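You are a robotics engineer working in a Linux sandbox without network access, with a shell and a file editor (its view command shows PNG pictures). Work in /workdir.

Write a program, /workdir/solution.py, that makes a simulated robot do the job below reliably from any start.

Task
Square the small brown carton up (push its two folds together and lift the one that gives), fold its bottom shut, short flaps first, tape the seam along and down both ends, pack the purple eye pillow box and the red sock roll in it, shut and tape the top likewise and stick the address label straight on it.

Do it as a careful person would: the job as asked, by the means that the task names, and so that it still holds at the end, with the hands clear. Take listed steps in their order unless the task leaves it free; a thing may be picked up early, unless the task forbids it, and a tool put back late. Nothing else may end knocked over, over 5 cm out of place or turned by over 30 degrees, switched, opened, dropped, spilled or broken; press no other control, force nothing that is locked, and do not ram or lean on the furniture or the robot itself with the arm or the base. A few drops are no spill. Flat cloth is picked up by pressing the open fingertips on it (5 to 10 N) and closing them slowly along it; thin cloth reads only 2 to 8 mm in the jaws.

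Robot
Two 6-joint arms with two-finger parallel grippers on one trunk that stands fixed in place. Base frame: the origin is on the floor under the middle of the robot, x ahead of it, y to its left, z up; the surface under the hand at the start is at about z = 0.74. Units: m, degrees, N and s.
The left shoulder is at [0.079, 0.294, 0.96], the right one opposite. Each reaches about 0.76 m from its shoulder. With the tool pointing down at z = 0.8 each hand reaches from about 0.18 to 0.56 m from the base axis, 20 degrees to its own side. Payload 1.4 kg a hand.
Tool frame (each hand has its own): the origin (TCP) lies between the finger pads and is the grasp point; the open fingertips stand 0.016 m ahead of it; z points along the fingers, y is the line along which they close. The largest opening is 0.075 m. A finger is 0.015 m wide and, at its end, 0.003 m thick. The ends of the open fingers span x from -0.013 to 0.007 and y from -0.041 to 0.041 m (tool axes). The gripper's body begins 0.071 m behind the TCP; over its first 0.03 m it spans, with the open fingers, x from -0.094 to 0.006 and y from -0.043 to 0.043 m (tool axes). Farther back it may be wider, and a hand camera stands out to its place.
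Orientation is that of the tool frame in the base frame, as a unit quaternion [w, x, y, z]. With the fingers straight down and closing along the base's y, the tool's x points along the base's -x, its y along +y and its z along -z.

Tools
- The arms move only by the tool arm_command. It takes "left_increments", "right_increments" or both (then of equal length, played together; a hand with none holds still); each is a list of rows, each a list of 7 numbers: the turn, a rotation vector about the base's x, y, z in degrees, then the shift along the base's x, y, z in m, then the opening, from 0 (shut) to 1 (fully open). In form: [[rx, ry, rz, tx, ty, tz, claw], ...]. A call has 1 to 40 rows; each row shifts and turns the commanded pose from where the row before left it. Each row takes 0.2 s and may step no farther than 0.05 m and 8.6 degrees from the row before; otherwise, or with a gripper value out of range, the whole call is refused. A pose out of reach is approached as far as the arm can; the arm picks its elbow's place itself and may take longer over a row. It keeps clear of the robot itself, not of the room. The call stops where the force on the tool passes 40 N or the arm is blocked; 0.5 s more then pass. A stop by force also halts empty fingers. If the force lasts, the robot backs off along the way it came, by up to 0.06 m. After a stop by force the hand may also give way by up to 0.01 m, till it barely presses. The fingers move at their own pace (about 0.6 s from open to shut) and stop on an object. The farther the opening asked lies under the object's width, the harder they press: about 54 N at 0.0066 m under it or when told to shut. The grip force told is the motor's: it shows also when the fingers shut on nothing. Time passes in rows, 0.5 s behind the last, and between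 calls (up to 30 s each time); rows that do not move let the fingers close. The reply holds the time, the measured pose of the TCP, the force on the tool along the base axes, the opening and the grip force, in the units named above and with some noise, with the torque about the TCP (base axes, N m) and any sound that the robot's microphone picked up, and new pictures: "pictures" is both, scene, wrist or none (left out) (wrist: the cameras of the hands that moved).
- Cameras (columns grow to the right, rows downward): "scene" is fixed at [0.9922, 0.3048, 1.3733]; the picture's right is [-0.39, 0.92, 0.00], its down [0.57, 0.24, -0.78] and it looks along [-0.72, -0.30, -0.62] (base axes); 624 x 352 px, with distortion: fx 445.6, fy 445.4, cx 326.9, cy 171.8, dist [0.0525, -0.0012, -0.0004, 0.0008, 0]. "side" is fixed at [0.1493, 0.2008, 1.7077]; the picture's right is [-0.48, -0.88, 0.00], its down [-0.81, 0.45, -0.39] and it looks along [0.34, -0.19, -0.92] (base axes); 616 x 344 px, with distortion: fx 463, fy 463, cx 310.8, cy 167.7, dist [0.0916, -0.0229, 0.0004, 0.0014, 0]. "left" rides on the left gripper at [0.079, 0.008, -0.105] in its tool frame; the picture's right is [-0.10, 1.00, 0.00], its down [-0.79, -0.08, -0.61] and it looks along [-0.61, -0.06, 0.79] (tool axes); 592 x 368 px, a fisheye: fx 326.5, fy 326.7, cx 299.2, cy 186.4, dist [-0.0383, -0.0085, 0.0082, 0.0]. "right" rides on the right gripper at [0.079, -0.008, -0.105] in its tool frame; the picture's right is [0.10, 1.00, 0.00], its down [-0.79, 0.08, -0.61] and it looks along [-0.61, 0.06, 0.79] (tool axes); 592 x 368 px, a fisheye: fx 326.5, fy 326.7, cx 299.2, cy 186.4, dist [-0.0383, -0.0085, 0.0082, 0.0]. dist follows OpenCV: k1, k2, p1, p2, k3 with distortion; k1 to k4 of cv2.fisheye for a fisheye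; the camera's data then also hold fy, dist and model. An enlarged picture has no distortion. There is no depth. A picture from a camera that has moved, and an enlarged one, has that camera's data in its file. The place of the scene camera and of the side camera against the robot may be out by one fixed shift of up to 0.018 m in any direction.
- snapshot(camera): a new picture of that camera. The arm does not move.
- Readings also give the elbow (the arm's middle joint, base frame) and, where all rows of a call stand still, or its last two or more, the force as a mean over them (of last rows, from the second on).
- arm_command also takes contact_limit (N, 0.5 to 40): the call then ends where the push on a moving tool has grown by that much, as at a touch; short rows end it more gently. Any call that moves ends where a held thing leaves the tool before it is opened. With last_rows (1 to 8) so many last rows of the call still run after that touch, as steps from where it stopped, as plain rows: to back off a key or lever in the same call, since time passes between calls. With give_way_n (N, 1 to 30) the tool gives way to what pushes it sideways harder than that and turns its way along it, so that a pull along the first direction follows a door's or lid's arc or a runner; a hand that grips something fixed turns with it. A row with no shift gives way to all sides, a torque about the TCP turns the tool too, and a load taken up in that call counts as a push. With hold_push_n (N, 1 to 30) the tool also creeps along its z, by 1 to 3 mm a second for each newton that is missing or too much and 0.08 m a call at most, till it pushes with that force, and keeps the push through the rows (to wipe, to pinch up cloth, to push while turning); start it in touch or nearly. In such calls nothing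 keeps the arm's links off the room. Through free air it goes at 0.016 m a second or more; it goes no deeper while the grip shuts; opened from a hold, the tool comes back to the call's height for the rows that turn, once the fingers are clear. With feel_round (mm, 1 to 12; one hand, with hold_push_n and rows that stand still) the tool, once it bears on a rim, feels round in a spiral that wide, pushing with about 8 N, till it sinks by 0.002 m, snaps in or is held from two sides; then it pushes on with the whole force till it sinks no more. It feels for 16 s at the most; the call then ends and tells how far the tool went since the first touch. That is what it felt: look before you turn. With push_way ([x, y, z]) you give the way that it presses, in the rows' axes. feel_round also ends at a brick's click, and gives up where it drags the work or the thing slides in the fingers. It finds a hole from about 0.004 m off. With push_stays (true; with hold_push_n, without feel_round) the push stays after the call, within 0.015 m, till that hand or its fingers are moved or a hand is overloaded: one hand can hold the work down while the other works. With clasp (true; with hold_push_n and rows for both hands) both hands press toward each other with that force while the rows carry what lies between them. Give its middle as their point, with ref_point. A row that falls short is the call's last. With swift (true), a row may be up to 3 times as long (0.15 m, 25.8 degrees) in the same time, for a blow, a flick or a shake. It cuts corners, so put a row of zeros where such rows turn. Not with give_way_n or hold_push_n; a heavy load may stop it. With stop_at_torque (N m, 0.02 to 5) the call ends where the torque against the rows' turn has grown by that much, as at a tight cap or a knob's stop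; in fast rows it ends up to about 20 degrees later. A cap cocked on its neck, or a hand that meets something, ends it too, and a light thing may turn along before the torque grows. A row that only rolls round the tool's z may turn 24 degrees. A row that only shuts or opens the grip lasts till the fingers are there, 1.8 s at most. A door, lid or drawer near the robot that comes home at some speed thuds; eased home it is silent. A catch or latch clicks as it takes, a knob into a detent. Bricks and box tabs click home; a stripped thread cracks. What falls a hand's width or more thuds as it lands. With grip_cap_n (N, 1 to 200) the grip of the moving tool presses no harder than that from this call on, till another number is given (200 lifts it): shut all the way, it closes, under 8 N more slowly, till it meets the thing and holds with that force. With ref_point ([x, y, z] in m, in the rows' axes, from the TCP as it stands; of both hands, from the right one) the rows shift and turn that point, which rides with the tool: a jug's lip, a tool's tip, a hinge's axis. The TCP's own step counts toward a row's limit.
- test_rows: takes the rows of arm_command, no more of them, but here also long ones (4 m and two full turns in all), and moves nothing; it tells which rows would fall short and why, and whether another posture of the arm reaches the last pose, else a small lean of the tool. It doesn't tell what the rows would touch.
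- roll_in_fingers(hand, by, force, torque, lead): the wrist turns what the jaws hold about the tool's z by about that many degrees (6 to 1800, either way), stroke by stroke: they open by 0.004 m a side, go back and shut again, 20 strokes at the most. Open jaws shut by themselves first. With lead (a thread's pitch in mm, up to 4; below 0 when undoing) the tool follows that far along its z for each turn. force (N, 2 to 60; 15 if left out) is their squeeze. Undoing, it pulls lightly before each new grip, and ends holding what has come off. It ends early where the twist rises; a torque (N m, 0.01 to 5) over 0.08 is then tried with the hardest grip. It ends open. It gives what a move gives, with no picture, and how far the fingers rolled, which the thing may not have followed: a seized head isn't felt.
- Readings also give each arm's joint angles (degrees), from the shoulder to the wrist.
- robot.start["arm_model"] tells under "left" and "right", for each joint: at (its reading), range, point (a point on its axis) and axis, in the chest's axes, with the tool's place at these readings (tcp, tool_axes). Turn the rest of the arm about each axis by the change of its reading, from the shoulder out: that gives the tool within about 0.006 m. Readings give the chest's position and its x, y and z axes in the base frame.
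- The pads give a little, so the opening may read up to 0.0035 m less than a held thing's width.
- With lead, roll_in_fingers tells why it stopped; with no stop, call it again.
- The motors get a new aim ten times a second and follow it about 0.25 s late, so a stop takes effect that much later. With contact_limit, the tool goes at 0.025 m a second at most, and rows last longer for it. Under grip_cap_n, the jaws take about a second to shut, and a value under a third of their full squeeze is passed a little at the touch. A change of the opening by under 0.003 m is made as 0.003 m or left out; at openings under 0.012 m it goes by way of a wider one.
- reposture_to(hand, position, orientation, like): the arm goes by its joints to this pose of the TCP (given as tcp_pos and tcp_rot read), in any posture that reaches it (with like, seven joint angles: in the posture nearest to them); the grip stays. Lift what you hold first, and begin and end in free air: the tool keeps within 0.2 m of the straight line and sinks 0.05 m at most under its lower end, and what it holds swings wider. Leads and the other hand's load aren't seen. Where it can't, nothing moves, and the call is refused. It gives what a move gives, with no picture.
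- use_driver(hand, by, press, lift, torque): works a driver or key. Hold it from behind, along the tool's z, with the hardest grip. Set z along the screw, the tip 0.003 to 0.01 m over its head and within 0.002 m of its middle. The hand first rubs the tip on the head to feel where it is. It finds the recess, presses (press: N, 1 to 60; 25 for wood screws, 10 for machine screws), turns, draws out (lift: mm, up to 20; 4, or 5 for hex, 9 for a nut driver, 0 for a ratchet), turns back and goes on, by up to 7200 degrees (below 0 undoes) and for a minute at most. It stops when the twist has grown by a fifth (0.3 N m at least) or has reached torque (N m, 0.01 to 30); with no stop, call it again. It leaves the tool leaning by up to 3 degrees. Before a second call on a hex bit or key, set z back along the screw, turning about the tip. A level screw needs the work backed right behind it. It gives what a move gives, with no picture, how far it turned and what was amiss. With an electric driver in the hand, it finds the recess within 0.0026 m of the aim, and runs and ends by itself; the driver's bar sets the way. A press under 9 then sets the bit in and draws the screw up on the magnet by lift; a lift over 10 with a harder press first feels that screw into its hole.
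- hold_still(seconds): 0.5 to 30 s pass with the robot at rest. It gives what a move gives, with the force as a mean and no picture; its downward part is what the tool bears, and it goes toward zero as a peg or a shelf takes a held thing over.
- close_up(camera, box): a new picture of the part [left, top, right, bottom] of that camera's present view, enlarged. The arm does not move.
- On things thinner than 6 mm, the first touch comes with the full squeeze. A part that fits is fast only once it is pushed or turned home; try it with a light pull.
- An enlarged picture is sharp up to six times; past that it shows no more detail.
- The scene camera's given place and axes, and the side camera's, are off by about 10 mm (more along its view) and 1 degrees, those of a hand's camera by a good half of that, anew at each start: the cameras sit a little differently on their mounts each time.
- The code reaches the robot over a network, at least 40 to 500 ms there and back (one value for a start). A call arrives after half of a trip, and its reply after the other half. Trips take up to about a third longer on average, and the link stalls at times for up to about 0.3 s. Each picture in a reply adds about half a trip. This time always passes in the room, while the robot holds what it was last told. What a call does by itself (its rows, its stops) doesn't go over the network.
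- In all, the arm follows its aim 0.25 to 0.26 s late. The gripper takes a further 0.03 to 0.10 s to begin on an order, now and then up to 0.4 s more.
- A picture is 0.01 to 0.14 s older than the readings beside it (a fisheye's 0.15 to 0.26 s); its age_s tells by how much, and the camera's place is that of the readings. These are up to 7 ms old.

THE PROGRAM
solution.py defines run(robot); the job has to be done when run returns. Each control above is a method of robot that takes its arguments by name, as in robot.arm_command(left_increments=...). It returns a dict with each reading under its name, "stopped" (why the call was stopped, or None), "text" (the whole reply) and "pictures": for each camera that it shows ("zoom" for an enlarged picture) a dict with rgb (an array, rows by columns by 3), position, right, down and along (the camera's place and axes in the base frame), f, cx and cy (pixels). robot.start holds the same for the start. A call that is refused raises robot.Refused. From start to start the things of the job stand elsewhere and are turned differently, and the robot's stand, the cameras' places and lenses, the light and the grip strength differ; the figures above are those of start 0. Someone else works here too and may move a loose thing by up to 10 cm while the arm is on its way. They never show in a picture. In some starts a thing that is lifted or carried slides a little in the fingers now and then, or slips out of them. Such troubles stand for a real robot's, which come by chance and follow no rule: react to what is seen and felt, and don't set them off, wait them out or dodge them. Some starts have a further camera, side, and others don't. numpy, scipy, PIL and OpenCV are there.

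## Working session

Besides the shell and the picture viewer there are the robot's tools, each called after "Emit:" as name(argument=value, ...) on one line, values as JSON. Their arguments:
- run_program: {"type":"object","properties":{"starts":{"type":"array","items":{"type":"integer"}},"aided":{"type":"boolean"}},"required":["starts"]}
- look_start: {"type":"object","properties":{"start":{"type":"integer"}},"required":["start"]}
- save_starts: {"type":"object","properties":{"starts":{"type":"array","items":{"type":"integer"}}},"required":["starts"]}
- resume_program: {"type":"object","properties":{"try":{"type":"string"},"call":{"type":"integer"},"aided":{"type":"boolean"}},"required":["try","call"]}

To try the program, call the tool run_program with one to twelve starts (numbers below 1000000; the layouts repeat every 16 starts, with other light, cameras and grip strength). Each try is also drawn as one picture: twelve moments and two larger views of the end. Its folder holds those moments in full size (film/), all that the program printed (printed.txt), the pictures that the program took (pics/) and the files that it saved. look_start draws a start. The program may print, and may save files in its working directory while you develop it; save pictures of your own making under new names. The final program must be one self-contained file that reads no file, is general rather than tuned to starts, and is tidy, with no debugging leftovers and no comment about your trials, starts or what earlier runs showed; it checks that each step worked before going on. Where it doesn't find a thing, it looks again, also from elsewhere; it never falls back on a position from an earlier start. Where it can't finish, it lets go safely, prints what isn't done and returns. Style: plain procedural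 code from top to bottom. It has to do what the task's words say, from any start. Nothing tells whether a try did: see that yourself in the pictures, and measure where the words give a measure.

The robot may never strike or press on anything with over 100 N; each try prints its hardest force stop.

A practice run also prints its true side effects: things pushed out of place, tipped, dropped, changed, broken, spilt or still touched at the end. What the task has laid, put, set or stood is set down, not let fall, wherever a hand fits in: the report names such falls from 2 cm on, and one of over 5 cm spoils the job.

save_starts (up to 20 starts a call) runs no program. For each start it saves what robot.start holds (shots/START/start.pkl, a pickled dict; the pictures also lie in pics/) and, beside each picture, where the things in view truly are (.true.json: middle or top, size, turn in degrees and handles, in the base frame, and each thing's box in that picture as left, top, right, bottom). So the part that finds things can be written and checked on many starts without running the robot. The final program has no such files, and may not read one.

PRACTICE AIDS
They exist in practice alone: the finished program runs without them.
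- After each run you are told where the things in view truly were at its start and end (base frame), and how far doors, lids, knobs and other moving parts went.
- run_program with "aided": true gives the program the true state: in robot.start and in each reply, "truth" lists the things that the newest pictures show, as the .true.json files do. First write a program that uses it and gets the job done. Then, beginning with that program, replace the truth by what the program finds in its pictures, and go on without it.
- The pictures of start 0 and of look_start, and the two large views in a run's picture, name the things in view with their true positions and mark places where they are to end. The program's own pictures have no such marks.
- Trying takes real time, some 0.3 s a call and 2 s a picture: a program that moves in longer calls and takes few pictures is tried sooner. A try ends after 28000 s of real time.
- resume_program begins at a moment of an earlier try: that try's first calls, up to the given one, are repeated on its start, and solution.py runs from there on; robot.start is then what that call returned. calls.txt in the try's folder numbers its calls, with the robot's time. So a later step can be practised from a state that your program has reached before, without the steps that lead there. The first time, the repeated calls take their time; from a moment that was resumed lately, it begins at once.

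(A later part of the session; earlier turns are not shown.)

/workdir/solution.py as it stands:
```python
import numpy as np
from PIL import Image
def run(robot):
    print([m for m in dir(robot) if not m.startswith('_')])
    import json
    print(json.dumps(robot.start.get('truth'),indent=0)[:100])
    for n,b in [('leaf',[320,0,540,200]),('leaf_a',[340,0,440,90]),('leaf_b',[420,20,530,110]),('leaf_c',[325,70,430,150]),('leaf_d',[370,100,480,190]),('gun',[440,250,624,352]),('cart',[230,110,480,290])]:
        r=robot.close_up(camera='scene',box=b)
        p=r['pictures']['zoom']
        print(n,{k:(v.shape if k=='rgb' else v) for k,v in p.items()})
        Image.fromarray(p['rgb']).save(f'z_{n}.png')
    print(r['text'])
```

Emit:
run_program(starts=[4], aided=true)

```text
start 4: the program ran to its end; ended at 2 s after 7 calls; force stops 0; side effects: none; picture: runs/002_start4/film.png
truly, at the start (base frame, m): small brown carton middle [0.44, 0.015, 0.742], turned -90.0 degrees; purple eye pillow box middle [0.398, 0.298, 0.758], turned -106.0 degrees; small brown carton inside top [0.395, 0.015, 0.818], turned -90.0 degrees; red sock roll middle [0.37, -0.32, 0.76], turned -86.0 degrees; address label middle [0.52, 0.305, 0.815], turned -90.0 degrees; small brown carton back bottom flap middle [0.351, -0.135, 0.751], turned to 0.0 degrees (shut 90.0, open 0.0); small brown carton front bottom flap middle [0.351, 0.015, 0.742], turned to 0.0 degrees (shut 90.0, open 0.0); small brown carton right bottom flap middle [0.355, -0.17, 0.744], turned to -0.0 degrees (shut 90.0, open 0.0); small brown carton left bottom flap middle [0.355, 0.05, 0.748], turned to 0.0 degrees (shut 90.0, open 0.0); small brown carton back wall middle [0.44, -0.135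, 0.751], turned to 178.0 degrees (shut 90.0, open 0.0); small brown carton right wall middle [0.44, -0.17, 0.744], turned to 2.0 degrees (shut 90.0, open 0.0); small brown carton left wall middle [0.44, 0.05, 0.748], turned to 2.0 degrees (shut 90.0, open 0.0); small brown carton back top flap middle [0.529, -0.135, 0.751], turned to 0.0 degrees (shut 90.0, open 0.0); small brown carton right top flap middle [0.525, -0.17, 0.744], turned to -0.0 degrees (shut 90.0, open 0.0); small brown carton front top flap middle [0.529, 0.015, 0.742], turned to 0.0 degrees (shut 90.0, open 0.0); small brown carton left top flap middle [0.525, 0.05, 0.748], turned to 0.0 degrees (shut 90.0, open 0.0)
truly, at the end (base frame, m): small brown carton middle [0.44, 0.015, 0.742], turned -90.0 degrees; purple eye pillow box middle [0.398, 0.298, 0.758], turned -106.0 degrees; small brown carton inside top [0.395, 0.015, 0.818], turned -90.0 degrees; red sock roll middle [0.37, -0.32, 0.76], turned -86.0 degrees; address label middle [0.52, 0.305, 0.815], turned -90.0 degrees; small brown carton back bottom flap middle [0.351, -0.135, 0.751], turned to 0.0 degrees (shut 90.0, open 0.0); small brown carton front bottom flap middle [0.351, 0.015, 0.742], turned to 0.0 degrees (shut 90.0, open 0.0); small brown carton right bottom flap middle [0.355, -0.17, 0.744], turned to -0.0 degrees (shut 90.0, open 0.0); small brown carton left bottom flap middle [0.355, 0.05, 0.748], turned to 0.0 degrees (shut 90.0, open 0.0); small brown carton back wall middle [0.44, -0.135, 0.751], turned to 178.0 degrees (shut 90.0, open 0.0); small brown carton right wall middle [0.44, -0.17, 0.744], turned to 2.0 degrees (shut 90.0, open 0.0); small brown carton left wall middle [0.44, 0.05, 0.748], turned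 to 2.0 degrees (shut 90.0, open 0.0); small brown carton back top flap middle [0.529, -0.135, 0.751], turned to 0.0 degrees (shut 90.0, open 0.0); small brown carton right top flap middle [0.525, -0.17, 0.744], turned to -0.0 degrees (shut 90.0, open 0.0); small brown carton front top flap middle [0.529, 0.015, 0.742], turned to 0.0 degrees (shut 90.0, open 0.0); small brown carton left top flap middle [0.525, 0.05, 0.748], turned to 0.0 degrees (shut 90.0, open 0.0)
truly, parts that move: small brown carton back bottom flap turns from 90 (shut) to 0 (open) degrees: 0 at the start, 0 to 0 on the way, 0 at the end; small brown carton front bottom flap turns from 90 (shut) to 0 (open) degrees: 0 at the start, 0 to 0 on the way, 0 at the end; small brown carton right bottom flap turns from 90 (shut) to 0 (open) degrees: -0 at the start, -0 to -0 on the way, -0 at the end; small brown carton left bottom flap turns from 90 (shut) to 0 (open) degrees: 0 at the start, 0 to 0 on the way, 0 at the end; small brown carton back wall turns from 90 (shut) to 0 (open) degrees: 178 at the start, 178 to 178 on the way, 178 at the end; small brown carton right wall turns from 90 (shut) to 0 (open) degrees: 2 at the start, 2 to 2 on the way, 2 at the end; small brown carton left wall turns from 90 (shut) to 0 (open) degrees: 2 at the start, 2 to 2 on the way, 2 at the end; small brown carton back top flap turns from 90 (shut) to 0 (open) degrees: 0 at the start, 0 to 0 on the way, 0 at the end
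['Refused', 'start']
[
{
"name": "small brown carton",
"centre": [
0.44,
0.015,
0.742
],
"size": [
0.22,
0.101,
0.004
],

leaf {'position': array([ 0.0682, -0.6026,  1.3683]), 'right': array([ 0.8374, -0.5466,  0.    ]), 'down': array([-0.3571, -0.547 , -0.7571]), 'along': array([ 0.4139,  0.634 , -0.6533]), 'f': 750.2, 'cx': 132.7, 'cy': 300.4, 'age_s': 0.119, 'rgb': (350, 624, 3)}
leaf_a {'position': array([ 0.0682, -0.6026,  1.3683]), 'right': array([ 0.8374, -0.5466,  0.    ]), 'down': array([-0.3571, -0.547 , -0.7571]), 'along': array([ 0.4139,  0.634 , -0.6533]), 'f': 1672.7, 'cx': 65.6, 'cy': 669.9, 'age_s': 0.095, 'rgb': (350, 624, 3)}
leaf_b {'position': array([ 0.0682, -0.6026,  1.3683]), 'right': array([ 0.8374, -0.5466,  0.    ]), 'down': array([-0.3571, -0.547 , -0.7571]), 'along': array([ 0.4139,  0.634 , -0.6533]), 'f': 1665.1, 'cx': -260.7, 'cy': 588.7, 'age_s': 0.112, 'rgb': (350, 624, 3)}
leaf_c {'position': array([ 0.0682, -0.6026,  1.3683]), 'right': array([ 0.8374, -0.5466,  0.    ]), 'down': array([-0.3571, -0.547 , -0.7571]), 'along': array([ 0.4139,  0.634 , -0.6533]), 'f': 1865.5, 'cx': 90.9, 'cy': 445.2, 'age_s': 0.118, 'rgb': (350, 624, 3)}
leaf_d {'position': array([ 0.0682, -0.6026,  1.3683]), 'right': array([ 0.8374, -0.5466,  0.    ]), 'down': array([-0.3571, -0.547 , -0.7571]), 'along': array([ 0.4139,  0.634 , -0.6533]), 'f': 1657.4, 'cx': -67.9, 'cy': 279.0, 'age_s': 0.068, 'rgb': (350, 624, 3)}
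gun {'position': array([ 0.0682, -0.6026,  1.3683]), 'right': array([ 0.8374, -0.5466,  0.    ]), 'down': array([-0.3571, -0.547 , -0.7571]), 'along': array([ 0.4139,  0.634 , -0.6533]), 'f': 1463.5, 'cx': -377.8, 'cy': -262.7, 'age_s': 0.065, 'rgb': (350, 624, 3)}
cart {'position': array([ 0.0682, -0.6026,  1.3683]), 'right': array([ 0.8374, -0.5466,  0.    ]), 'down': array([-0.3571, -0.547 , -0.7571]), 'along': array([ 0.4139,  0.634 , -0.6533]), 'f': 829.5, 'cx': 258.0, 'cy': 120.4, 'age_s': 0.101, 'rgb': (350, 624, 3)}
1.95 times; it has an f, cx and cy of its own
```

```bash
cd /workdir; ls -R runs/002_start4; cat runs/002_start4/calls.txt; cat > mont.py <<'EOF'
import sys
from PIL import Image, ImageDraw
def mont(files,out,cols=3,scale=1.0):
    ims=[Image.open(f).convert('RGB') for f in files]
    w=max(i.width for i in ims); h=max(i.height for i in ims)
    w=int(w*scale);h=int(h*scale)
    rows=(len(ims)+cols-1)//cols
    M=Image.new('RGB',(w*cols,h*rows))
    for k,(im,f) in enumerate(zip(ims,files)):
        im=im.resize((int(im.width*scale),int(im.height*scale)),Image.LANCZOS)
        d=ImageDraw.Draw(im); d.rectangle([0,0,150,11],fill='black'); d.text((1,0),f.split('/')[-1],fill='yellow')
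        M.paste(im,((k%cols)*w,(k//cols)*h))
    M.save(out)
if __name__=='__main__':
    mont(sys.argv[4:],sys.argv[1],int(sys.argv[2]),float(sys.argv[3]))
EOF
python3 mont.py /tmp/a.png 3 1 runs/002_start4/z_*.png
```

```text
runs/002_start4:
calls.txt
film
film.png
pics
printed.txt
solution.py
z_cart.png
z_gun.png
z_leaf.png
z_leaf_a.png
z_leaf_b.png
z_leaf_c.png
z_leaf_d.png

runs/002_start4/film:
00_0s.png
01_0s.png
02_0s.png
03_0s.png
04_0s.png
05_0s.png
06_2s.png
07_2s.png
08_2s.png
09_2s.png
10_2s.png
11_2s.png

runs/002_start4/pics:
000_left.json
000_left.png
000_right.json
000_right.png
000_scene.json
000_scene.png
000_side.json
000_side.png
001_zoom.json
001_zoom.png
002_zoom.json
002_zoom.png
003_zoom.json
003_zoom.png
004_zoom.json
004_zoom.png
005_zoom.json
005_zoom.png
006_zoom.json
006_zoom.png
007_zoom.json
007_zoom.png
1 0.1 s close_up
2 0.5 s close_up
3 0.8 s close_up
4 1.1 s close_up
5 1.5 s close_up
6 1.8 s close_up
7 2.2 s close_up
```

View /tmp/a.png

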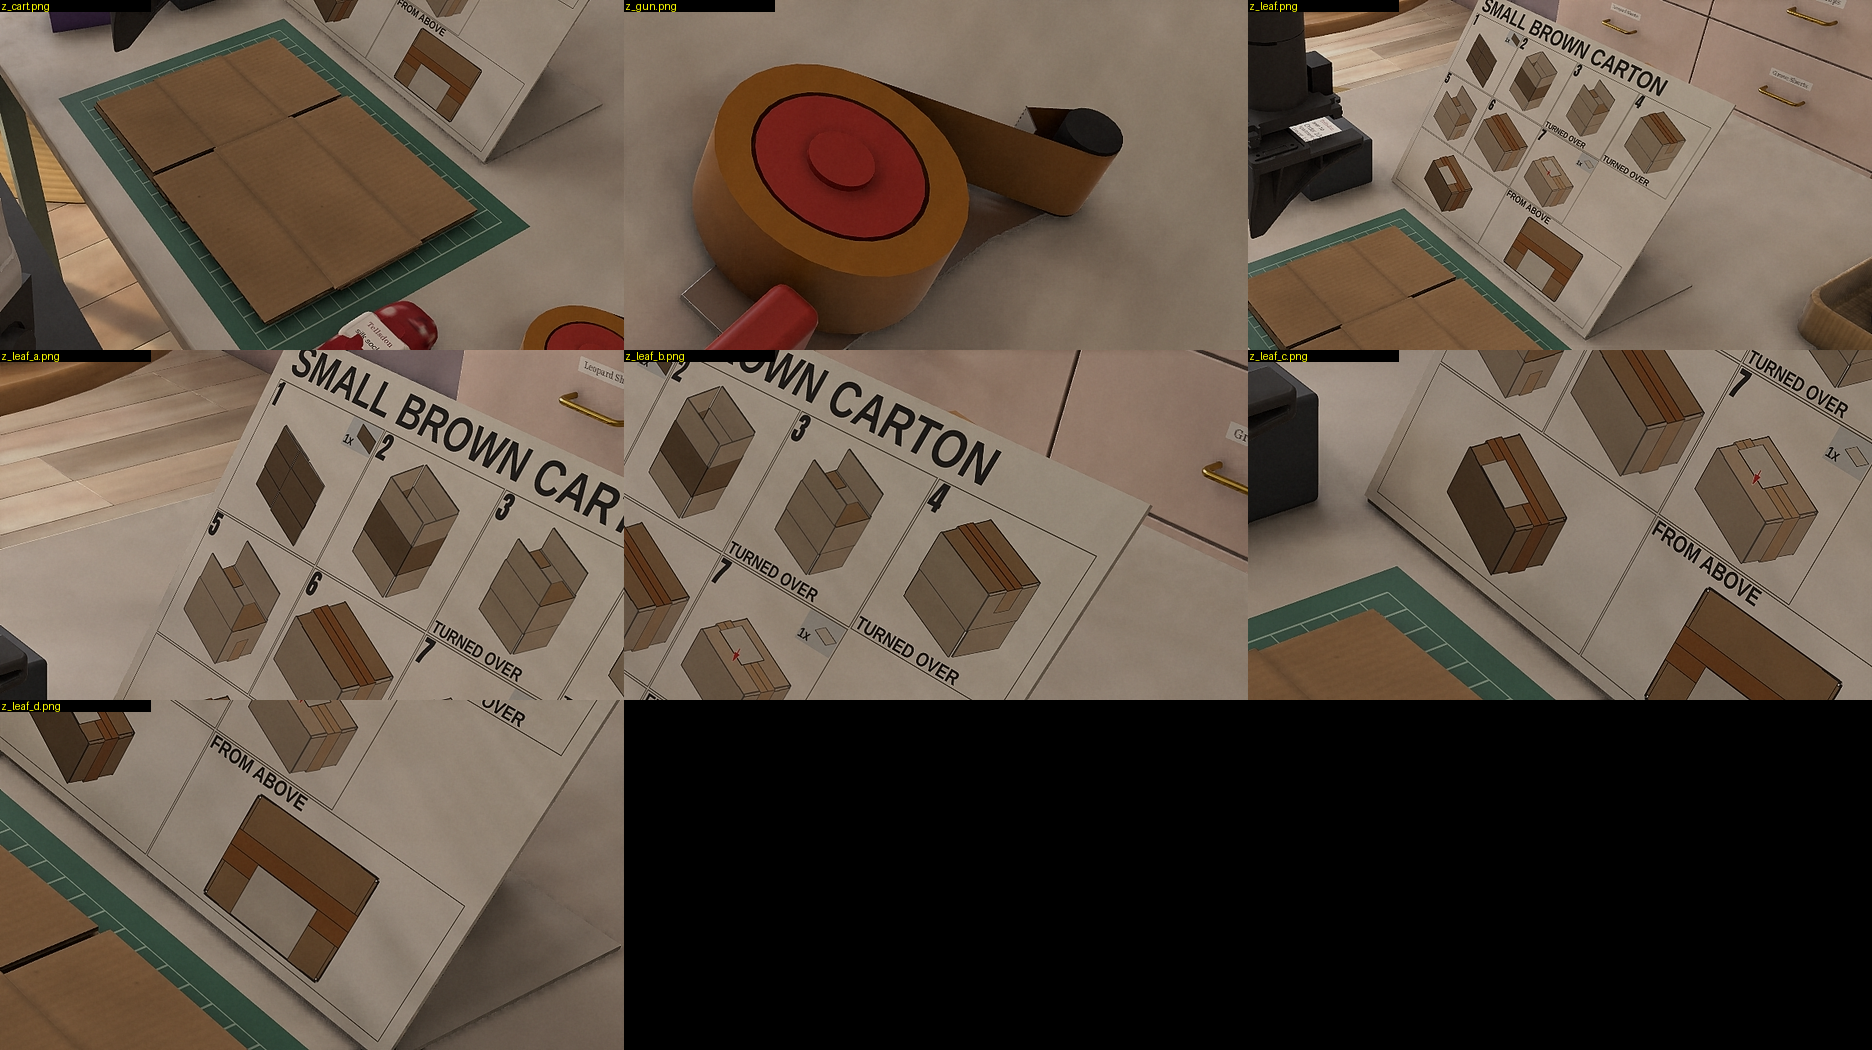

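View /workdir/runs/002_start4/film.png

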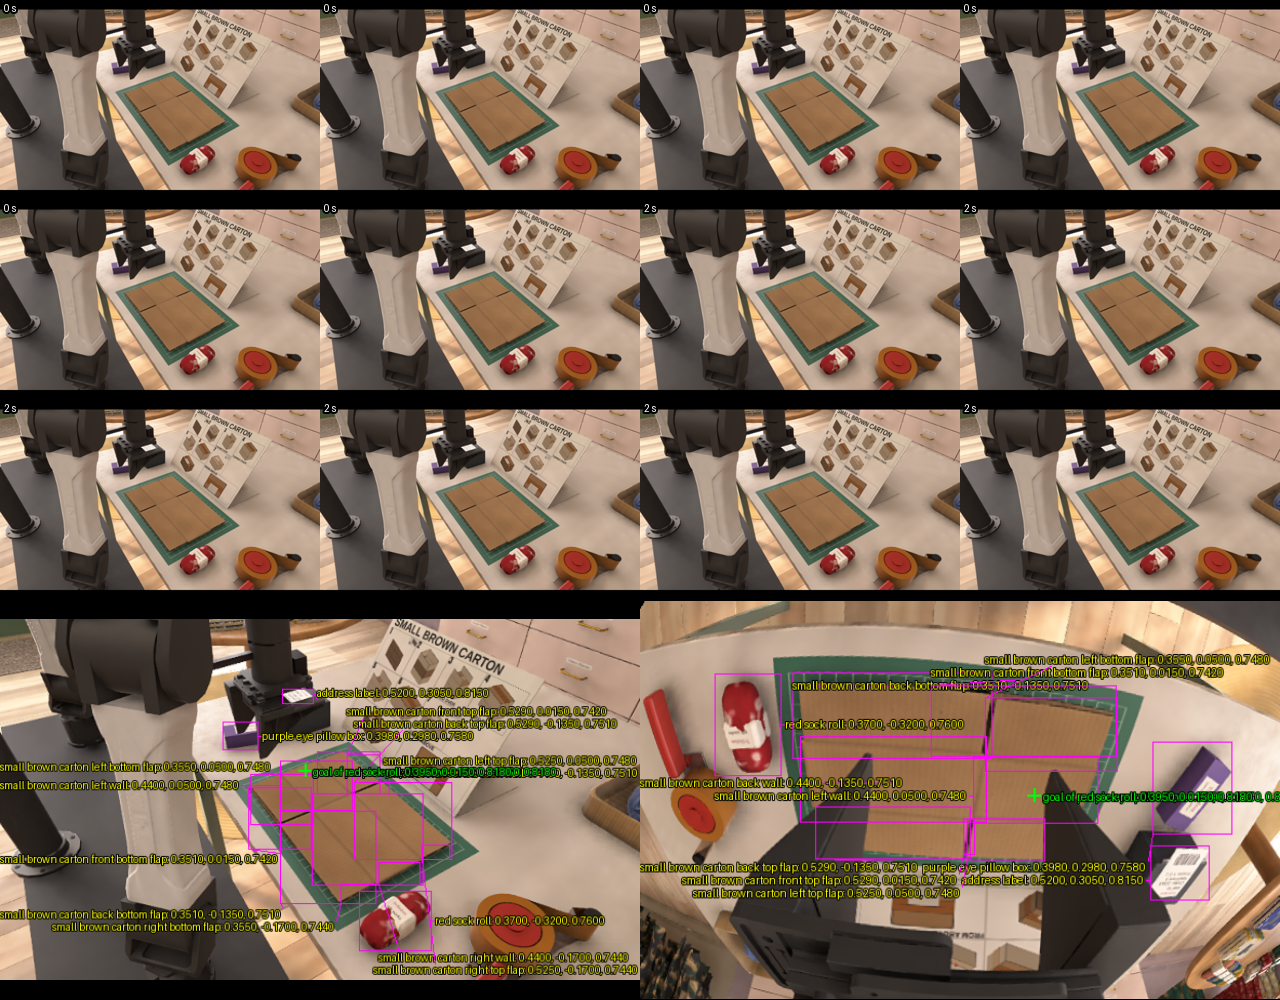

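```bash
cd /workdir; python3 -c "
import pickle,numpy as np
for s in range(16):
    d=pickle.load(open(f'shots/{s}/start.pkl','rb'))
    print(s,d['chest position'],d['left_tcp_pos'],d['right_tcp_pos'],list(d['pictures']),[ (p['rgb'].shape[:2],p['f']) for p in d['pictures'].values()], d['pictures']['scene']['position'])
"; python3 mont.py /tmp/a.png 4 0.8 $(for s in 1 2 3 5 7 9 12 15; do echo shots/$s/pics/000_left.png shots/$s/pics/000_right.png; done)
```

```text
0 [0.0001, 0.0, 0.9602] [0.3462, 0.1883, 0.956] [0.3177, -0.099, 0.9565] ['scene', 'right', 'left', 'side'] [((352, 624), 445.6), ((368, 592), 326.5), ((368, 592), 326.5), ((344, 616), 463.0)] [0.9922 0.3048 1.3733]
1 [-0.0003, -0.0002, 0.9599] [0.2515, 0.4784, 0.9779] [0.3083, -0.1227, 0.9558] ['scene', 'right', 'left', 'side'] [((352, 624), 329.8), ((368, 592), 326.5), ((368, 592), 326.5), ((344, 616), 292.5)] [0.0704 0.4274 1.6289]
2 [0.0, -0.0001, 0.9599] [0.3247, 0.2861, 0.9946] [0.2708, -0.0233, 0.9562] ['scene', 'right', 'left', 'side'] [((352, 624), 389.9), ((368, 592), 326.5), ((368, 592), 326.5), ((344, 616), 427.6)] [ 0.613  -0.465   1.4305]
3 [-0.0001, -0.0002, 0.96] [0.3549, 0.3417, 0.956] [0.2723, -0.0038, 0.9565] ['scene', 'right', 'left', 'side'] [((352, 624), 383.9), ((368, 592), 326.5), ((368, 592), 326.5), ((344, 616), 463.0)] [ 0.8479 -0.1905  1.5657]
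4 [-0.0001, 0.0001, 0.9601] [0.2437, 0.4851, 0.9954] [0.2668, -0.0708, 0.9987] ['scene', 'right', 'left', 'side'] [((352, 624), 425.3), ((368, 592), 326.5), ((368, 592), 326.5), ((344, 616), 463.0)] [ 0.0682 -0.6026  1.3683]
5 [-0.0, 0.0001, 0.96] [0.2737, 0.5766, 0.9561] [0.3217, -0.0813, 0.9564] ['scene', 'right', 'left', 'side'] [((352, 624), 366.5), ((368, 592), 326.5), ((368, 592), 326.5), ((344, 616), 463.0)] [ 0.9693 -0.1469  1.5745]
6 [0.0, 0.0, 0.96] [0.3554, 0.2883, 0.9772] [0.2718, -0.0346, 0.9559] ['scene', 'right', 'left', 'side'] [((352, 624), 380.5), ((368, 592), 326.5), ((368, 592), 326.5), ((344, 616), 463.0)] [ 0.8837 -0.0299  1.5554]
7 [-0.0001, -0.0001, 0.9601] [0.1875, 0.5252, 0.9972] [0.2728, -0.023, 0.9561] ['scene', 'right', 'left', 'side'] [((352, 624), 477.3), ((368, 592), 326.5), ((368, 592), 326.5), ((344, 616), 411.9)] [0.1036 1.1182 1.6039]
8 [-0.0002, 0.0, 0.9601] [0.3217, 0.2281, 0.9552] [0.319, -0.0947, 0.9564] ['scene', 'right', 'left', 'side'] [((352, 624), 337.6), ((368, 592), 326.5), ((368, 592), 326.5), ((344, 616), 417.6)] [ 0.8411 -0.1331  1.5588]
9 [0.0, -0.0001, 0.9599] [0.1907, 0.6225, 0.9561] [0.2725, -0.0027, 0.9567] ['scene', 'right', 'left', 'side'] [((352, 624), 477.3), ((368, 592), 326.5), ((368, 592), 326.5), ((344, 616), 405.4)] [0.821  0.8385 1.8222]
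10 [0.0, 0.0001, 0.96] [0.3256, 0.2248, 0.9557] [0.2603, -0.0775, 1.0157] ['scene', 'right', 'left', 'side'] [((352, 624), 387.1), ((368, 592), 326.5), ((368, 592), 326.5), ((344, 616), 373.0)] [0.8878 0.1178 1.5442]
11 [0.0001, 0.0001, 0.9601] [0.2963, 0.1527, 0.9852] [0.3171, -0.1, 0.9824] ['scene', 'right', 'left', 'side'] [((352, 624), 408.9), ((368, 592), 326.5), ((368, 592), 326.5), ((344, 616), 463.0)] [1.0068 0.0534 1.4847]
12 [0.0001, -0.0, 0.9599] [0.2693, 0.2892, 0.9834] [0.2693, -0.0387, 0.9568] ['scene', 'right', 'left', 'side'] [((352, 624), 330.5), ((368, 592), 326.5), ((368, 592), 326.5), ((344, 616), 436.9)] [ 0.2402 -0.5202  1.4017]
13 [-0.0002, 0.0001, 0.9601] [0.3515, 0.1818, 0.9559] [0.32, -0.0915, 0.9565] ['scene', 'right', 'left', 'side'] [((352, 624), 475.2), ((368, 592), 326.5), ((368, 592), 326.5), ((344, 616), 351.7)] [0.1928 0.682  1.3876]
14 [-0.0001, 0.0, 0.9602] [0.2843, 0.3614, 0.955] [0.2722, 0.0003, 0.9567] ['scene', 'right', 'left', 'side'] [((352, 624), 449.3), ((368, 592), 326.5), ((368, 592), 326.5), ((344, 616), 463.0)] [1.0407 0.3012 1.4559]
15 [-0.0, 0.0001, 0.96] [0.3151, 0.2322, 0.9851] [0.2672, -0.0557, 0.9561] ['scene', 'right', 'left', 'side'] [((352, 624), 438.4), ((368, 592), 326.5), ((368, 592), 326.5), ((344, 616), 463.0)] [0.936  0.1158 1.4595]
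```

View /tmp/a.png

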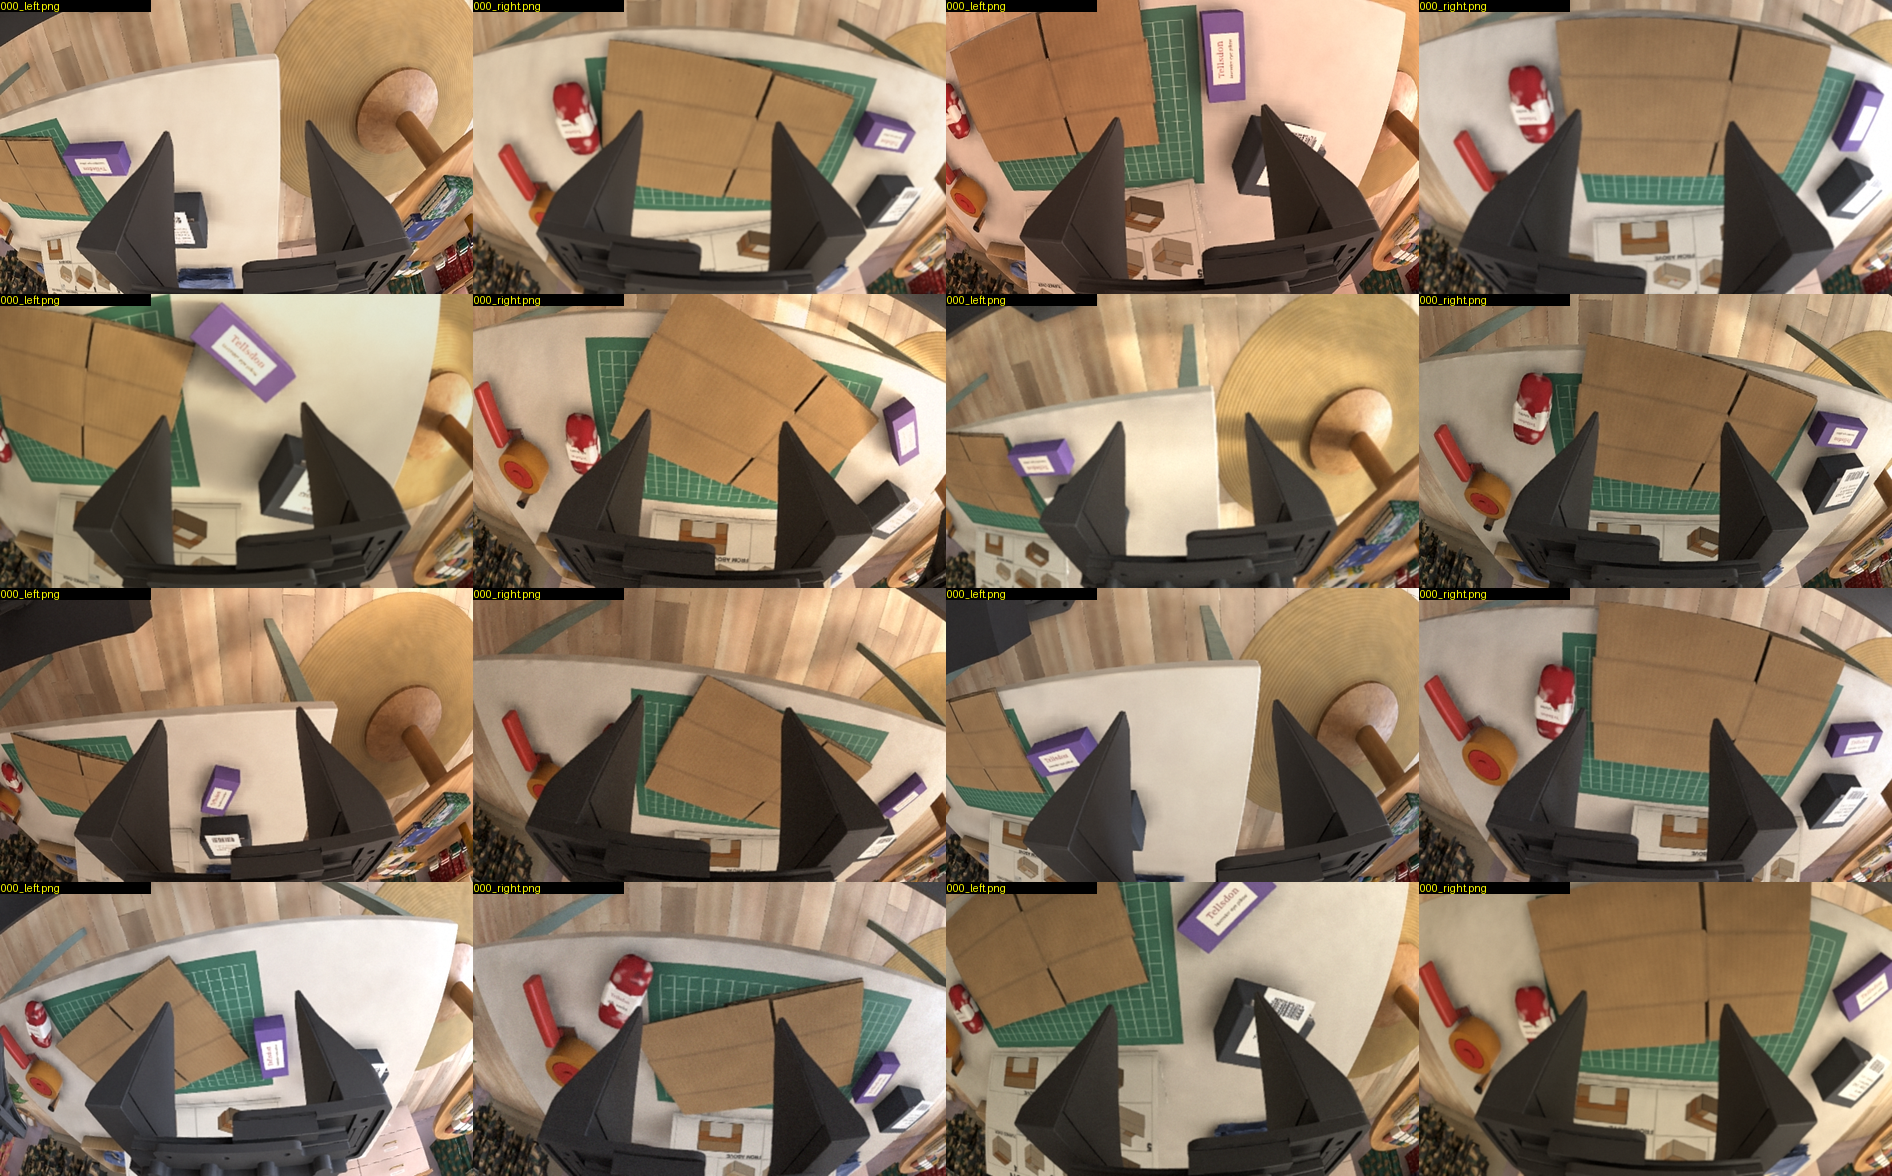

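```bash
cd /workdir; mkdir -p dev
cat > dev/kin.py <<'EOF'
import numpy as np, pickle
from scipy.spatial.transform import Rotation as Rot
def rotv(v): return Rot.from_rotvec(np.asarray(v,float)).as_matrix()
if __name__=='__main__':
  for s in [0,1,2,5]:
    d=pickle.load(open(f'/workdir/shots/{s}/start.pkl','rb'))
    for h in ['left','right']:
        m=d['arm_model'][h]
        idx=[0,1,3,4,5,6]
        at=np.array(m['at'])[idx]; P=np.array(m['point'])[idx]; A=np.array(m['axis'])[idx]; A/=np.linalg.norm(A,axis=1)[:,None]
        q=np.array([0,0,90,0,90,0.])
        R=np.eye(3);t=np.zeros(3)
        print(s,h)
        for i in range(6):
            print('  ',np.round(R@P[i]+t,4),np.round(R@A[i],3))
            Ri=rotv(A[i]*np.radians(q[i]-at[i])); ti=P[i]-Ri@P[i]
            t=R@ti+t; R=R@Ri
        print('  tcp',np.round(R@m['tcp']+t,4), np.round(R@np.array(m['tool_axes']).T,3).tolist())
EOF
python3 dev/kin.py | head -40
```

```text
0 left
   [ 0.06    0.3    -0.0409] [ 0.  0. -1.]
   [ 0.08  0.3  -0.  ] [-0.  1.  0.]
   [0.08  0.3   0.264] [-0.  1. -0.]
   [0.325 0.3   0.324] [-0.  1.  0.]
   [0.399  0.3    0.3635] [0. 0. 1.]
   [0.4343 0.3    0.324 ] [-1. -0.  0.]
  tcp [0.5653 0.3    0.28  ] [[-0.0, -0.0, 1.0], [-0.0, 1.0, 0.0], [-1.0, -0.0, -0.0]]
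0 right
   [ 0.06   -0.3    -0.0409] [0. 0. 1.]
   [ 0.0801 -0.3     0.    ] [-0.  1.  0.]
   [ 0.08   -0.3     0.2639] [-0.  1.  0.]
   [ 0.325 -0.3    0.324] [-0.  1.  0.]
   [ 0.399  -0.3     0.3635] [-0.  0. -1.]
   [ 0.4343 -0.3     0.324 ] [ 1.  0. -0.]
  tcp [ 0.5653 -0.3     0.28  ] [[-0.0, -0.0, 1.0], [0.0, 1.0, 0.0], [-1.0, 0.0, -0.0]]
1 left
   [ 0.06    0.3    -0.0409] [ 0.  0. -1.]
   [0.08 0.3  0.  ] [-0.  1.  0.]
   [0.08  0.3   0.264] [-0.  1. -0.]
   [0.325 0.3   0.324] [-0.  1. -0.]
   [0.399  0.3    0.3635] [0. 0. 1.]
   [0.4343 0.3    0.324 ] [-1. -0.  0.]
  tcp [0.5653 0.3    0.28  ] [[-0.0, -0.0, 1.0], [0.0, 1.0, 0.0], [-1.0, 0.0, -0.0]]
1 right
   [ 0.06   -0.3    -0.0409] [0. 0. 1.]
   [ 0.08 -0.3   0.  ] [0. 1. 0.]
   [ 0.08   -0.2999  0.264 ] [0. 1. 0.]
   [ 0.325 -0.3    0.324] [0. 1. 0.]
   [ 0.3989 -0.3     0.3635] [ 0. -0. -1.]
   [ 0.4343 -0.3     0.3241] [ 1. -0.  0.]
  tcp [ 0.5653 -0.3     0.2801] [[0.0, 0.0, 1.0], [-0.0, 1.0, -0.0], [-1.0, -0.0, 0.0]]
2 left
   [ 0.06    0.3    -0.0409] [ 0.  0. -1.]
   [0.08 0.3  0.  ] [0. 1. 0.]
   [0.08   0.2999 0.264 ] [0. 1. 0.]
   [0.325  0.3    0.3239] [0. 1. 0.]
   [0.399  0.3    0.3635] [ 0. -0.  1.]
   [0.4342 0.3    0.3239] [-1.  0.  0.]
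  tcp [0.5652 0.2999 0.28  ] [[-0.0, 0.0, 1.0], [0.0, 1.0, -0.0], [-1.0, 0.0, -0.0]]
```

```bash
cd /workdir; cat > dev/a_base.py <<'EOF'
import math
import numpy as np
import cv2
from scipy.optimize import least_squares
from scipy.spatial.transform import Rotation

TABLE = 0.74
SIGN = {"left": 1.0, "right": -1.0}
LOW = np.array([-148.0, -88.0, 2.0, -88.0, 2.0, -118.0])
HIGH = np.array([173.0, 118.0, 175.0, 88.0, 178.0, 118.0])
EX, EY, EZ = np.eye(3)


def vec(*a):
    return np.array(a, float)


def unit(v):
    v = np.asarray(v, float)
    return v / np.linalg.norm(v)


def turn(axis, degrees):
    return cv2.Rodrigues(unit(axis) * math.radians(degrees))[0]


def rot(v):
    return cv2.Rodrigues(np.asarray(v, float))[0]


def unrot(R):
    return Rotation.from_matrix(R).as_rotvec()


def pose(R, p):
    T = np.eye(4)
    T[:3, :3], T[:3, 3] = R, p
    return T


def inv(T):
    return pose(T[:3, :3].T, -T[:3, :3].T @ T[:3, 3])


def apply(T, p):
    return np.asarray(p, float) @ T[:3, :3].T + T[:3, 3]


def aim(z, x):
    """Tool axes with the fingers along z and the camera's side towards x."""
    z = unit(z)
    x = unit(np.asarray(x, float) - z * np.dot(x, z))
    return np.column_stack([x, np.cross(z, x), z])


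def links(hand, q):
    """Frames of the six links and of the tool, for joint angles in degrees."""
    s = SIGN[hand]
    T = pose(turn(EZ, -s * q[0]), (0.06, 0.3 * s, 0.96))
    out = [T]
    for shift, axis, angle in (((0.02, 0, 0), EY, q[1]), ((0, 0, 0.264), EY, q[2] - 90),
                               ((0.245, 0, 0.06), EY, q[3]), ((0.074, 0, 0), EZ, s * (q[4] - 90)),
                               ((0, 0, 0), EX, -s * q[5])):
        T = T @ pose(turn(axis, angle), shift)
        out.append(T)
    out.append(T @ pose(aim(EX, -EZ), (0.1663, 0, -0.044)))
    return out


def joints_for(hand, T):
    """Joint angles for a tool pose, and the margin (degrees) to the nearest limit."""
    s = SIGN[hand]
    w = apply(T, (-0.044, 0, -0.1663)) - (0.06, 0.3 * s, 0.96)
    yaw = math.atan2(w[1], w[0])
    R = turn(EZ, -math.degrees(yaw)) @ T[:3, :3]
    side = math.asin(np.clip(R[1, 2], -1, 1))
    pitch = math.atan2(-R[2, 2], R[0, 2])
    x = (turn(EY, math.degrees(pitch)) @ turn(EZ, math.degrees(side))).T @ R[:, 0]
    roll = math.atan2(x[1], -x[2])
    r = math.hypot(w[0], w[1]) - 0.02 - 0.074 * math.cos(pitch)
    h = w[2] + 0.074 * math.sin(pitch)
    upper, fore, d = 0.264, math.hypot(0.245, 0.06), math.hypot(r, h)
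    far = max(0.0, d - (upper + fore))
    bend = math.acos(np.clip((d * d - upper ** 2 - fore ** 2) / (2 * upper * fore), -1, 1))
    q1 = math.degrees(math.atan2(r, h) - math.atan2(fore * math.sin(bend), upper + fore * math.cos(bend)))
    q2 = math.degrees(bend + math.atan2(0.06, 0.245))
    q = vec(-s * math.degrees(yaw), q1, q2, math.degrees(pitch) - q1 - q2 + 90,
            90 + s * math.degrees(side), -s * math.degrees(roll))
    margin = min(np.min(q - LOW), np.min(HIGH - q), math.degrees(bend) - 15 - 1000 * far)
    return q, margin


def read_pose(reply, hand):
    w, x, y, z = reply[hand + "_tcp_rot"]
    return pose(Rotation.from_quat([x, y, z, w]).as_matrix(), reply[hand + "_tcp_pos"])


def read_joints(reply, hand):
    return np.array(reply[hand + "_joint angles"], float)[[0, 1, 3, 4, 5, 6]]
EOF
cat > dev/t_kin.py <<'EOF'
from a_base import *
import pickle
for s in [0,1,5]:
    d=pickle.load(open(f'/workdir/shots/{s}/start.pkl','rb'))
    for h in SIGN:
        T=read_pose(d,h); q=read_joints(d,h)
        print(np.round(links(h,q)[-1]-T,4)[:3].ravel(), q, joints_for(h,T))
rng=np.random.default_rng(0)
for i in range(5):
    q=np.array([0,30,90,0,90,0])+rng.uniform(-50,50,6)
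    for h in SIGN: print(np.round(joints_for(h,links(h,q)[-1])[0]-q,5))
EOF
cd dev; python3 t_kin.py
cat > x01.py <<'EOF'
import time
from PIL import Image
def rows_to(A,B,claw,n=None):
    d=B[:3,3]-A[:3,3]; r=np.degrees(unrot(B[:3,:3]@A[:3,:3].T))
    n=n or max(1,math.ceil(max(np.linalg.norm(d)/0.03,np.linalg.norm(r)/7)))
    return [[*map(float,r/n),*map(float,d/n),claw]]*n
def run(robot):
    np.set_printoptions(precision=4,suppress=True)
    h='right'
    cmd=read_pose(robot.start,h)
    def go(T,claw=1.0,**k):
        nonlocal cmd
        t=time.time()
        r=robot.arm_command(right_increments=rows_to(cmd,T,claw),**k); cmd=T
        M=read_pose(r,h)
        print(round(time.time()-t,2),r['time'],'err',(M[:3,3]-T[:3,3])*1000,np.degrees(unrot(M[:3,:3]@T[:3,:3].T)).round(1),'F',r['right_wrist_force'],'dq',(read_joints(r,h)-joints_for(h,T)[0]).round(1),r['stopped'])
        return r
    D=aim(-EZ,-EX)
    r=go(pose(D,(0.4,-0.44,0.95)));print(r['text']); print(r.keys())
    for i in range(3): go(cmd)
    def shot(n,cam,box=None):
        r=robot.snapshot(camera=cam) if box is None else robot.close_up(camera=cam,box=box)
        p=list(r['pictures'].values())[0]
        Image.fromarray(p['rgb']).save(f'z_{n}.png')
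    shot('a','right')
    go(pose(D,(0.46,-0.44,0.87)));shot('b','right')
    go(pose(aim((-0.5,0,-1),-EX),(0.50,-0.44,0.84)));shot('c','right')
    go(pose(aim((0.0,0,-1),-EY),(0.52,-0.44,0.84)));shot('d','right')
    go(pose(aim((0.0,0,-1),EY),(0.52,-0.44,0.84)));shot('e','right')
    go(pose(aim((0.0,0,-1),-EX),(0.35,-0.44,0.85)));shot('f','right')
    go(pose(aim((0.0,0,-1),-EX),(0.45,-0.05,0.85)),0.0);shot('g','scene',[180,20,430,220])
    go(pose(aim((0.0,0,-1),-EY),(0.45,-0.05,0.85)),0.0);shot('h','scene',[180,20,430,220])
    shot('i','scene',[10,110,170,220])
    print(robot.test_rows(right_increments=[[0,0,0,0.5,0,0,1]])['text'])
EOF
cd ..; cat dev/a_base.py dev/x01.py > solution.py
```

```text
[-0.      0.     -0.0009 -0.0002  0.     -0.     -0.0017  0.      0.0009
 -0.0017  0.      0.0001] [18.5 16.7 90.8 72.3 89.6 18.5] (array([18.55151455, 16.72258923, 90.77767668, 72.28172143, 89.71054834,
       18.55206524]), np.float64(15.718278565295336))
[-0.      0.0007  0.0005 -0.0001  0.0007 -0.      0.0021  0.0001 -0.0005
  0.0021  0.      0.0002] [33.5 19.6 86.8 73.1 89.5 33.2] (array([33.51667433, 19.69601636, 86.71781432, 73.17549912, 89.58436096,
       33.17439025]), np.float64(14.824500880247427))
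[-0.      0.0004  0.0007 -0.0003  0.0005 -0.      0.0004  0.0003 -0.0006
  0.0004  0.      0.    ] [-36.8   4.6 100.3  74.6  90.8 -36.6] (array([-36.72012849,   4.65914321, 100.24612597,  74.64005139,
        90.80421978, -36.49413675]), np.float64(13.359948606378197))
[-0.      0.0008 -0.001   0.0002  0.0008  0.      0.0004 -0.0001  0.001
  0.0004  0.     -0.0001] [31.  15.4 92.6 71.9 89.5 30.7] (array([31.05775291, 15.34757327, 92.63699853, 71.87847531, 89.54781576,
       30.71451969]), np.float64(16.12152468559789))
[-0.      0.0005 -0.0004 -0.      0.0005  0.     -0.0012  0.0002  0.0004
 -0.0012 -0.     -0.0003] [-46.8  23.1  82.2  74.1  90.6 -46.6] (array([-46.76741716,  23.01541974,  82.24707528,  74.07083869,
        90.62923218, -46.54189515]), np.float64(13.92916131495565))
[ 0.      0.0005 -0.0009 -0.0005  0.0005  0.     -0.0003  0.0003  0.0009
 -0.0003  0.     -0.0003] [35.5 23.3 81.9 75.  89.6 35.3] (array([35.43156903, 23.30103989, 81.83097803, 75.01600131, 89.61426122,
       35.20188795]), np.float64(12.983998686572008))
[ 0. -0.  0. -0.  0. -0.]
[ 0. -0.  0. -0.  0. -0.]
[-0. -0. -0.  0.  0. -0.]
[-0. -0. -0.  0.  0. -0.]
[-0.  0.  0.  0. -0. -0.]
[-0.  0.  0.  0. -0. -0.]
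[ 0. -0.  0. -0.  0. -0.]
[ 0. -0.  0. -0.  0. -0.]
[ 0.  0.  0. -0.  0. -0.]
[ 0.  0.  0. -0.  0. -0.]
```

Emit:
run_program(starts=[0], aided=true)

```text
start 0: the program ran to its end; ended at 21 s after 21 calls; force stops 0; side effects: none; picture: runs/003_start0/film.png
truly, at the start (base frame, m): small brown carton middle [0.44, 0.015, 0.742], turned -90.0 degrees; purple eye pillow box middle [0.338, 0.28, 0.758], turned -84.0 degrees; small brown carton inside top [0.395, 0.015, 0.818], turned -90.0 degrees; red sock roll middle [0.37, -0.32, 0.76], turned -86.0 degrees; address label middle [0.52, 0.305, 0.815], turned -90.0 degrees; small brown carton back bottom flap middle [0.351, -0.135, 0.751], turned to 0.0 degrees (shut 90.0, open 0.0); small brown carton back wall middle [0.44, -0.135, 0.751], turned to 178.0 degrees (shut 90.0, open 0.0); small brown carton front bottom flap middle [0.351, 0.015, 0.742], turned to 0.0 degrees (shut 90.0, open 0.0); small brown carton left bottom flap middle [0.355, 0.05, 0.748], turned to 0.0 degrees (shut 90.0, open 0.0); small brown carton left wall middle [0.44, 0.05, 0.748], turned to 2.0 degrees (shut 90.0, open 0.0); label feeder middle [0.546, 0.305, 0.777], turned -90.0 degrees; small brown carton back top flap middle [0.529, -0.135, 0.751], turned to 0.0 degrees (shut 90.0, open 0.0); small brown carton right top flap middle [0.525, -0.17, 0.744], turned to -0.0 degrees (shut 90.0, open 0.0); small brown carton left top flap middle [0.525, 0.05, 0.748], turned to 0.0 degrees (shut 90.0, open 0.0); small brown carton front top flap middle [0.529, 0.015, 0.742], turned to 0.0 degrees (shut 90.0, open 0.0); red tape gun middle [0.459, -0.448, 0.769], turned 5.0 degrees
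truly, at the end (base frame, m): small brown carton middle [0.44, 0.015, 0.742], turned -90.0 degrees; purple eye pillow box middle [0.338, 0.28, 0.758], turned -84.0 degrees; small brown carton inside top [0.395, 0.015, 0.818], turned -90.0 degrees; red sock roll middle [0.37, -0.32, 0.76], turned -86.0 degrees; address label middle [0.52, 0.305, 0.815], turned -90.0 degrees; small brown carton back top flap middle [0.529, -0.135, 0.751], turned to 0.0 degrees (shut 90.0, open 0.0); small brown carton right top flap middle [0.525, -0.17, 0.744], turned to -0.0 degrees (shut 90.0, open 0.0); small brown carton back wall middle [0.44, -0.135, 0.751], turned to 178.0 degrees (shut 90.0, open 0.0); small brown carton right wall middle [0.44, -0.17, 0.744], turned to 2.0 degrees (shut 90.0, open 0.0); small brown carton front top flap middle [0.529, 0.015, 0.742], turned to 0.0 degrees (shut 90.0, open 0.0); carton leaflet middle [0.724, 0.02, 0.873], turned -90.0 degrees; small brown carton left bottom flap middle [0.355, 0.05, 0.748], turned to 0.0 degrees (shut 90.0, open 0.0); small brown carton left top flap middle [0.525, 0.05, 0.748], turned to 0.0 degrees (shut 90.0, open 0.0); small brown carton right bottom flap middle [0.355, -0.17, 0.744], turned to -0.0 degrees (shut 90.0, open 0.0); small brown carton back bottom flap middle [0.351, -0.135, 0.751], turned to 0.0 degrees (shut 90.0, open 0.0); small brown carton left wall middle [0.44, 0.05, 0.748], turned to 2.0 degrees (shut 90.0, open 0.0)
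truly, parts that move: small brown carton back bottom flap turns from 90 (shut) to 0 (open) degrees: 0 at the start, 0 to 0 on the way, 0 at the end; small brown carton back wall turns from 90 (shut) to 0 (open) degrees: 178 at the start, 178 to 178 on the way, 178 at the end; small brown carton front bottom flap turns from 90 (shut) to 0 (open) degrees: 0 at the start, 0 to 0 on the way, 0 at the end; small brown carton left bottom flap turns from 90 (shut) to 0 (open) degrees: 0 at the start, 0 to 0 on the way, 0 at the end; small brown carton left wall turns from 90 (shut) to 0 (open) degrees: 2 at the start, 2 to 2 on the way, 2 at the end; small brown carton back top flap turns from 90 (shut) to 0 (open) degrees: 0 at the start, 0 to 0 on the way, 0 at the end; small brown carton right top flap turns from 90 (shut) to 0 (open) degrees: -0 at the start, -0 to -0 on the way, -0 at the end; small brown carton left top flap turns from 90 (shut) to 0 (open) degrees: 0 at the start, 0 to 0 on the way, 0 at the end
85, 0.956]
left_tcp_rot: [0.001, 0.0, 1.0, -0.003]
left_wrist_force: [0.3, -0.1, -0.5]
left_moment: [0.01, 0.02, -0.01]
left_grip_width: 0.0751
left_finger_force: 0.0
left_joint angles: [18.5, 16.7, 0.0, 90.8, 72.3, 89.6, 18.5]
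left_elbow: [0.1508, 0.2699, 1.2129]
right_tcp_pos: [0.4007, -0.4383, 0.9533]
right_tcp_rot: [0.004, 0.001, 1.0, -0.004]
right_wrist_force: [-6.1, 2.3, -2.2]
right_moment: [-0.03, -0.07, -0.06]
right_grip_width: 0.0751
right_finger_force: 0.1
right_joint angles: [-19.7, 30.5, 0.0, 71.7, 77.1, 90.2, -19.6]
right_elbow: [0.205, -0.352, 1.1867]
right joints allow a turn about the tool's z of: [140.0, -100.0]
chest position: [0.0001, 0.0, 0.9602]
chest axes: [[1.0, 0.0, 0.0], [0.0, 1.0, 0.0], [0.0, 0.0, 1.0]]
dict_keys(['stopped', 'text', 'time', 'left_tcp_pos', 'left_tcp_rot', 'left_wrist_force', 'left_moment', 'left_grip_width', 'left_finger_force', 'left_joint angles', 'left_elbow', 'right_tcp_pos', 'right_tcp_rot', 'right_wrist_force', 'right_moment', 'right_grip_width', 'right_finger_force', 'right_joint angles', 'right_elbow', "right joints allow a turn about the tool's z of", 'chest position', 'chest axes', 'truth', 'pictures'])
0.66 3.9 err [0.5 1.  3.1] [-0.5 -0.5 -0.2] F [-5.6, 1.7, -3.3] dq [ 0.2 -0.5  0.1 -0.1  0.2  0.4] None
0.65 4.8 err [0.6 1.  3.1] [-0.5 -0.5 -0.2] F [-6.2, 2.1, -2.5] dq [ 0.2 -0.5  0.1 -0.1  0.2  0.4] None
0.63 5.7 err [0.6 0.9 3.1] [-0.5 -0.5 -0.2] F [-5.0, 2.8, -2.0] dq [ 0.2 -0.5  0.1 -0.1  0.2  0.4] None
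1.12 7.6 err [-3.6 -1.7  4.8] [-0.2  0.1  0.2] F [-10.9, 2.2, -0.5] dq [-0.2 -0.9  0.5  0.5  0.2 -0.4] None
0.84 9.1 err [-20.8  -3.1  19.9] [ -0.1 -21.1   0.1] F [-11.5, 3.6, -1.3] dq [ -2.4 -19.9  24.1 -24.9  -4.6  -3.9] None
2.47 13.0 err [-27.2  -0.1  16.6] [18.4  0.2 -0.5] F [6.8, -2.7, 0.1] dq [ -7.4  -1.7  -1.9   9.9 -17.3  -7.8] None
0.92 14.4 err [-27.6   2.5  24. ] [  -1.2   28.2 -170.6] F [-1.9, 1.2, -0.9] dq [   2.8   -9.6   11.1    6.6  -16.9 -185.6] None
0.79 15.8 err [142.6   2.6  13.9] [ 15.6 -14.3  96.3] F [-3.3, 2.1, -0.7] dq [  3.7  22.8 -42.1  27.5 -16.9 -94.7] None
2.07 18.9 err [ 131.8 -110.8   20.7] [ 11.9 -18.9  97.6] F [-7.6, -1.8, -1.4] dq [ -16.1    9.   -23.2    6.4  -18.2 -113.4] None
0.77 20.1 err [ 138.6 -108.    15. ] [19.3 -5.6 11.5] F [-6.4, -1.0, -2.7] dq [-23.   14.7 -32.6   9.3 -18.2 -33.2] None
right hand would fall short: row 1 (row 1: joint 4 at its end (1 is at the shoulder); short by 0.499 m and 0.0 degrees; no clear posture reaches the last pose from here)
```

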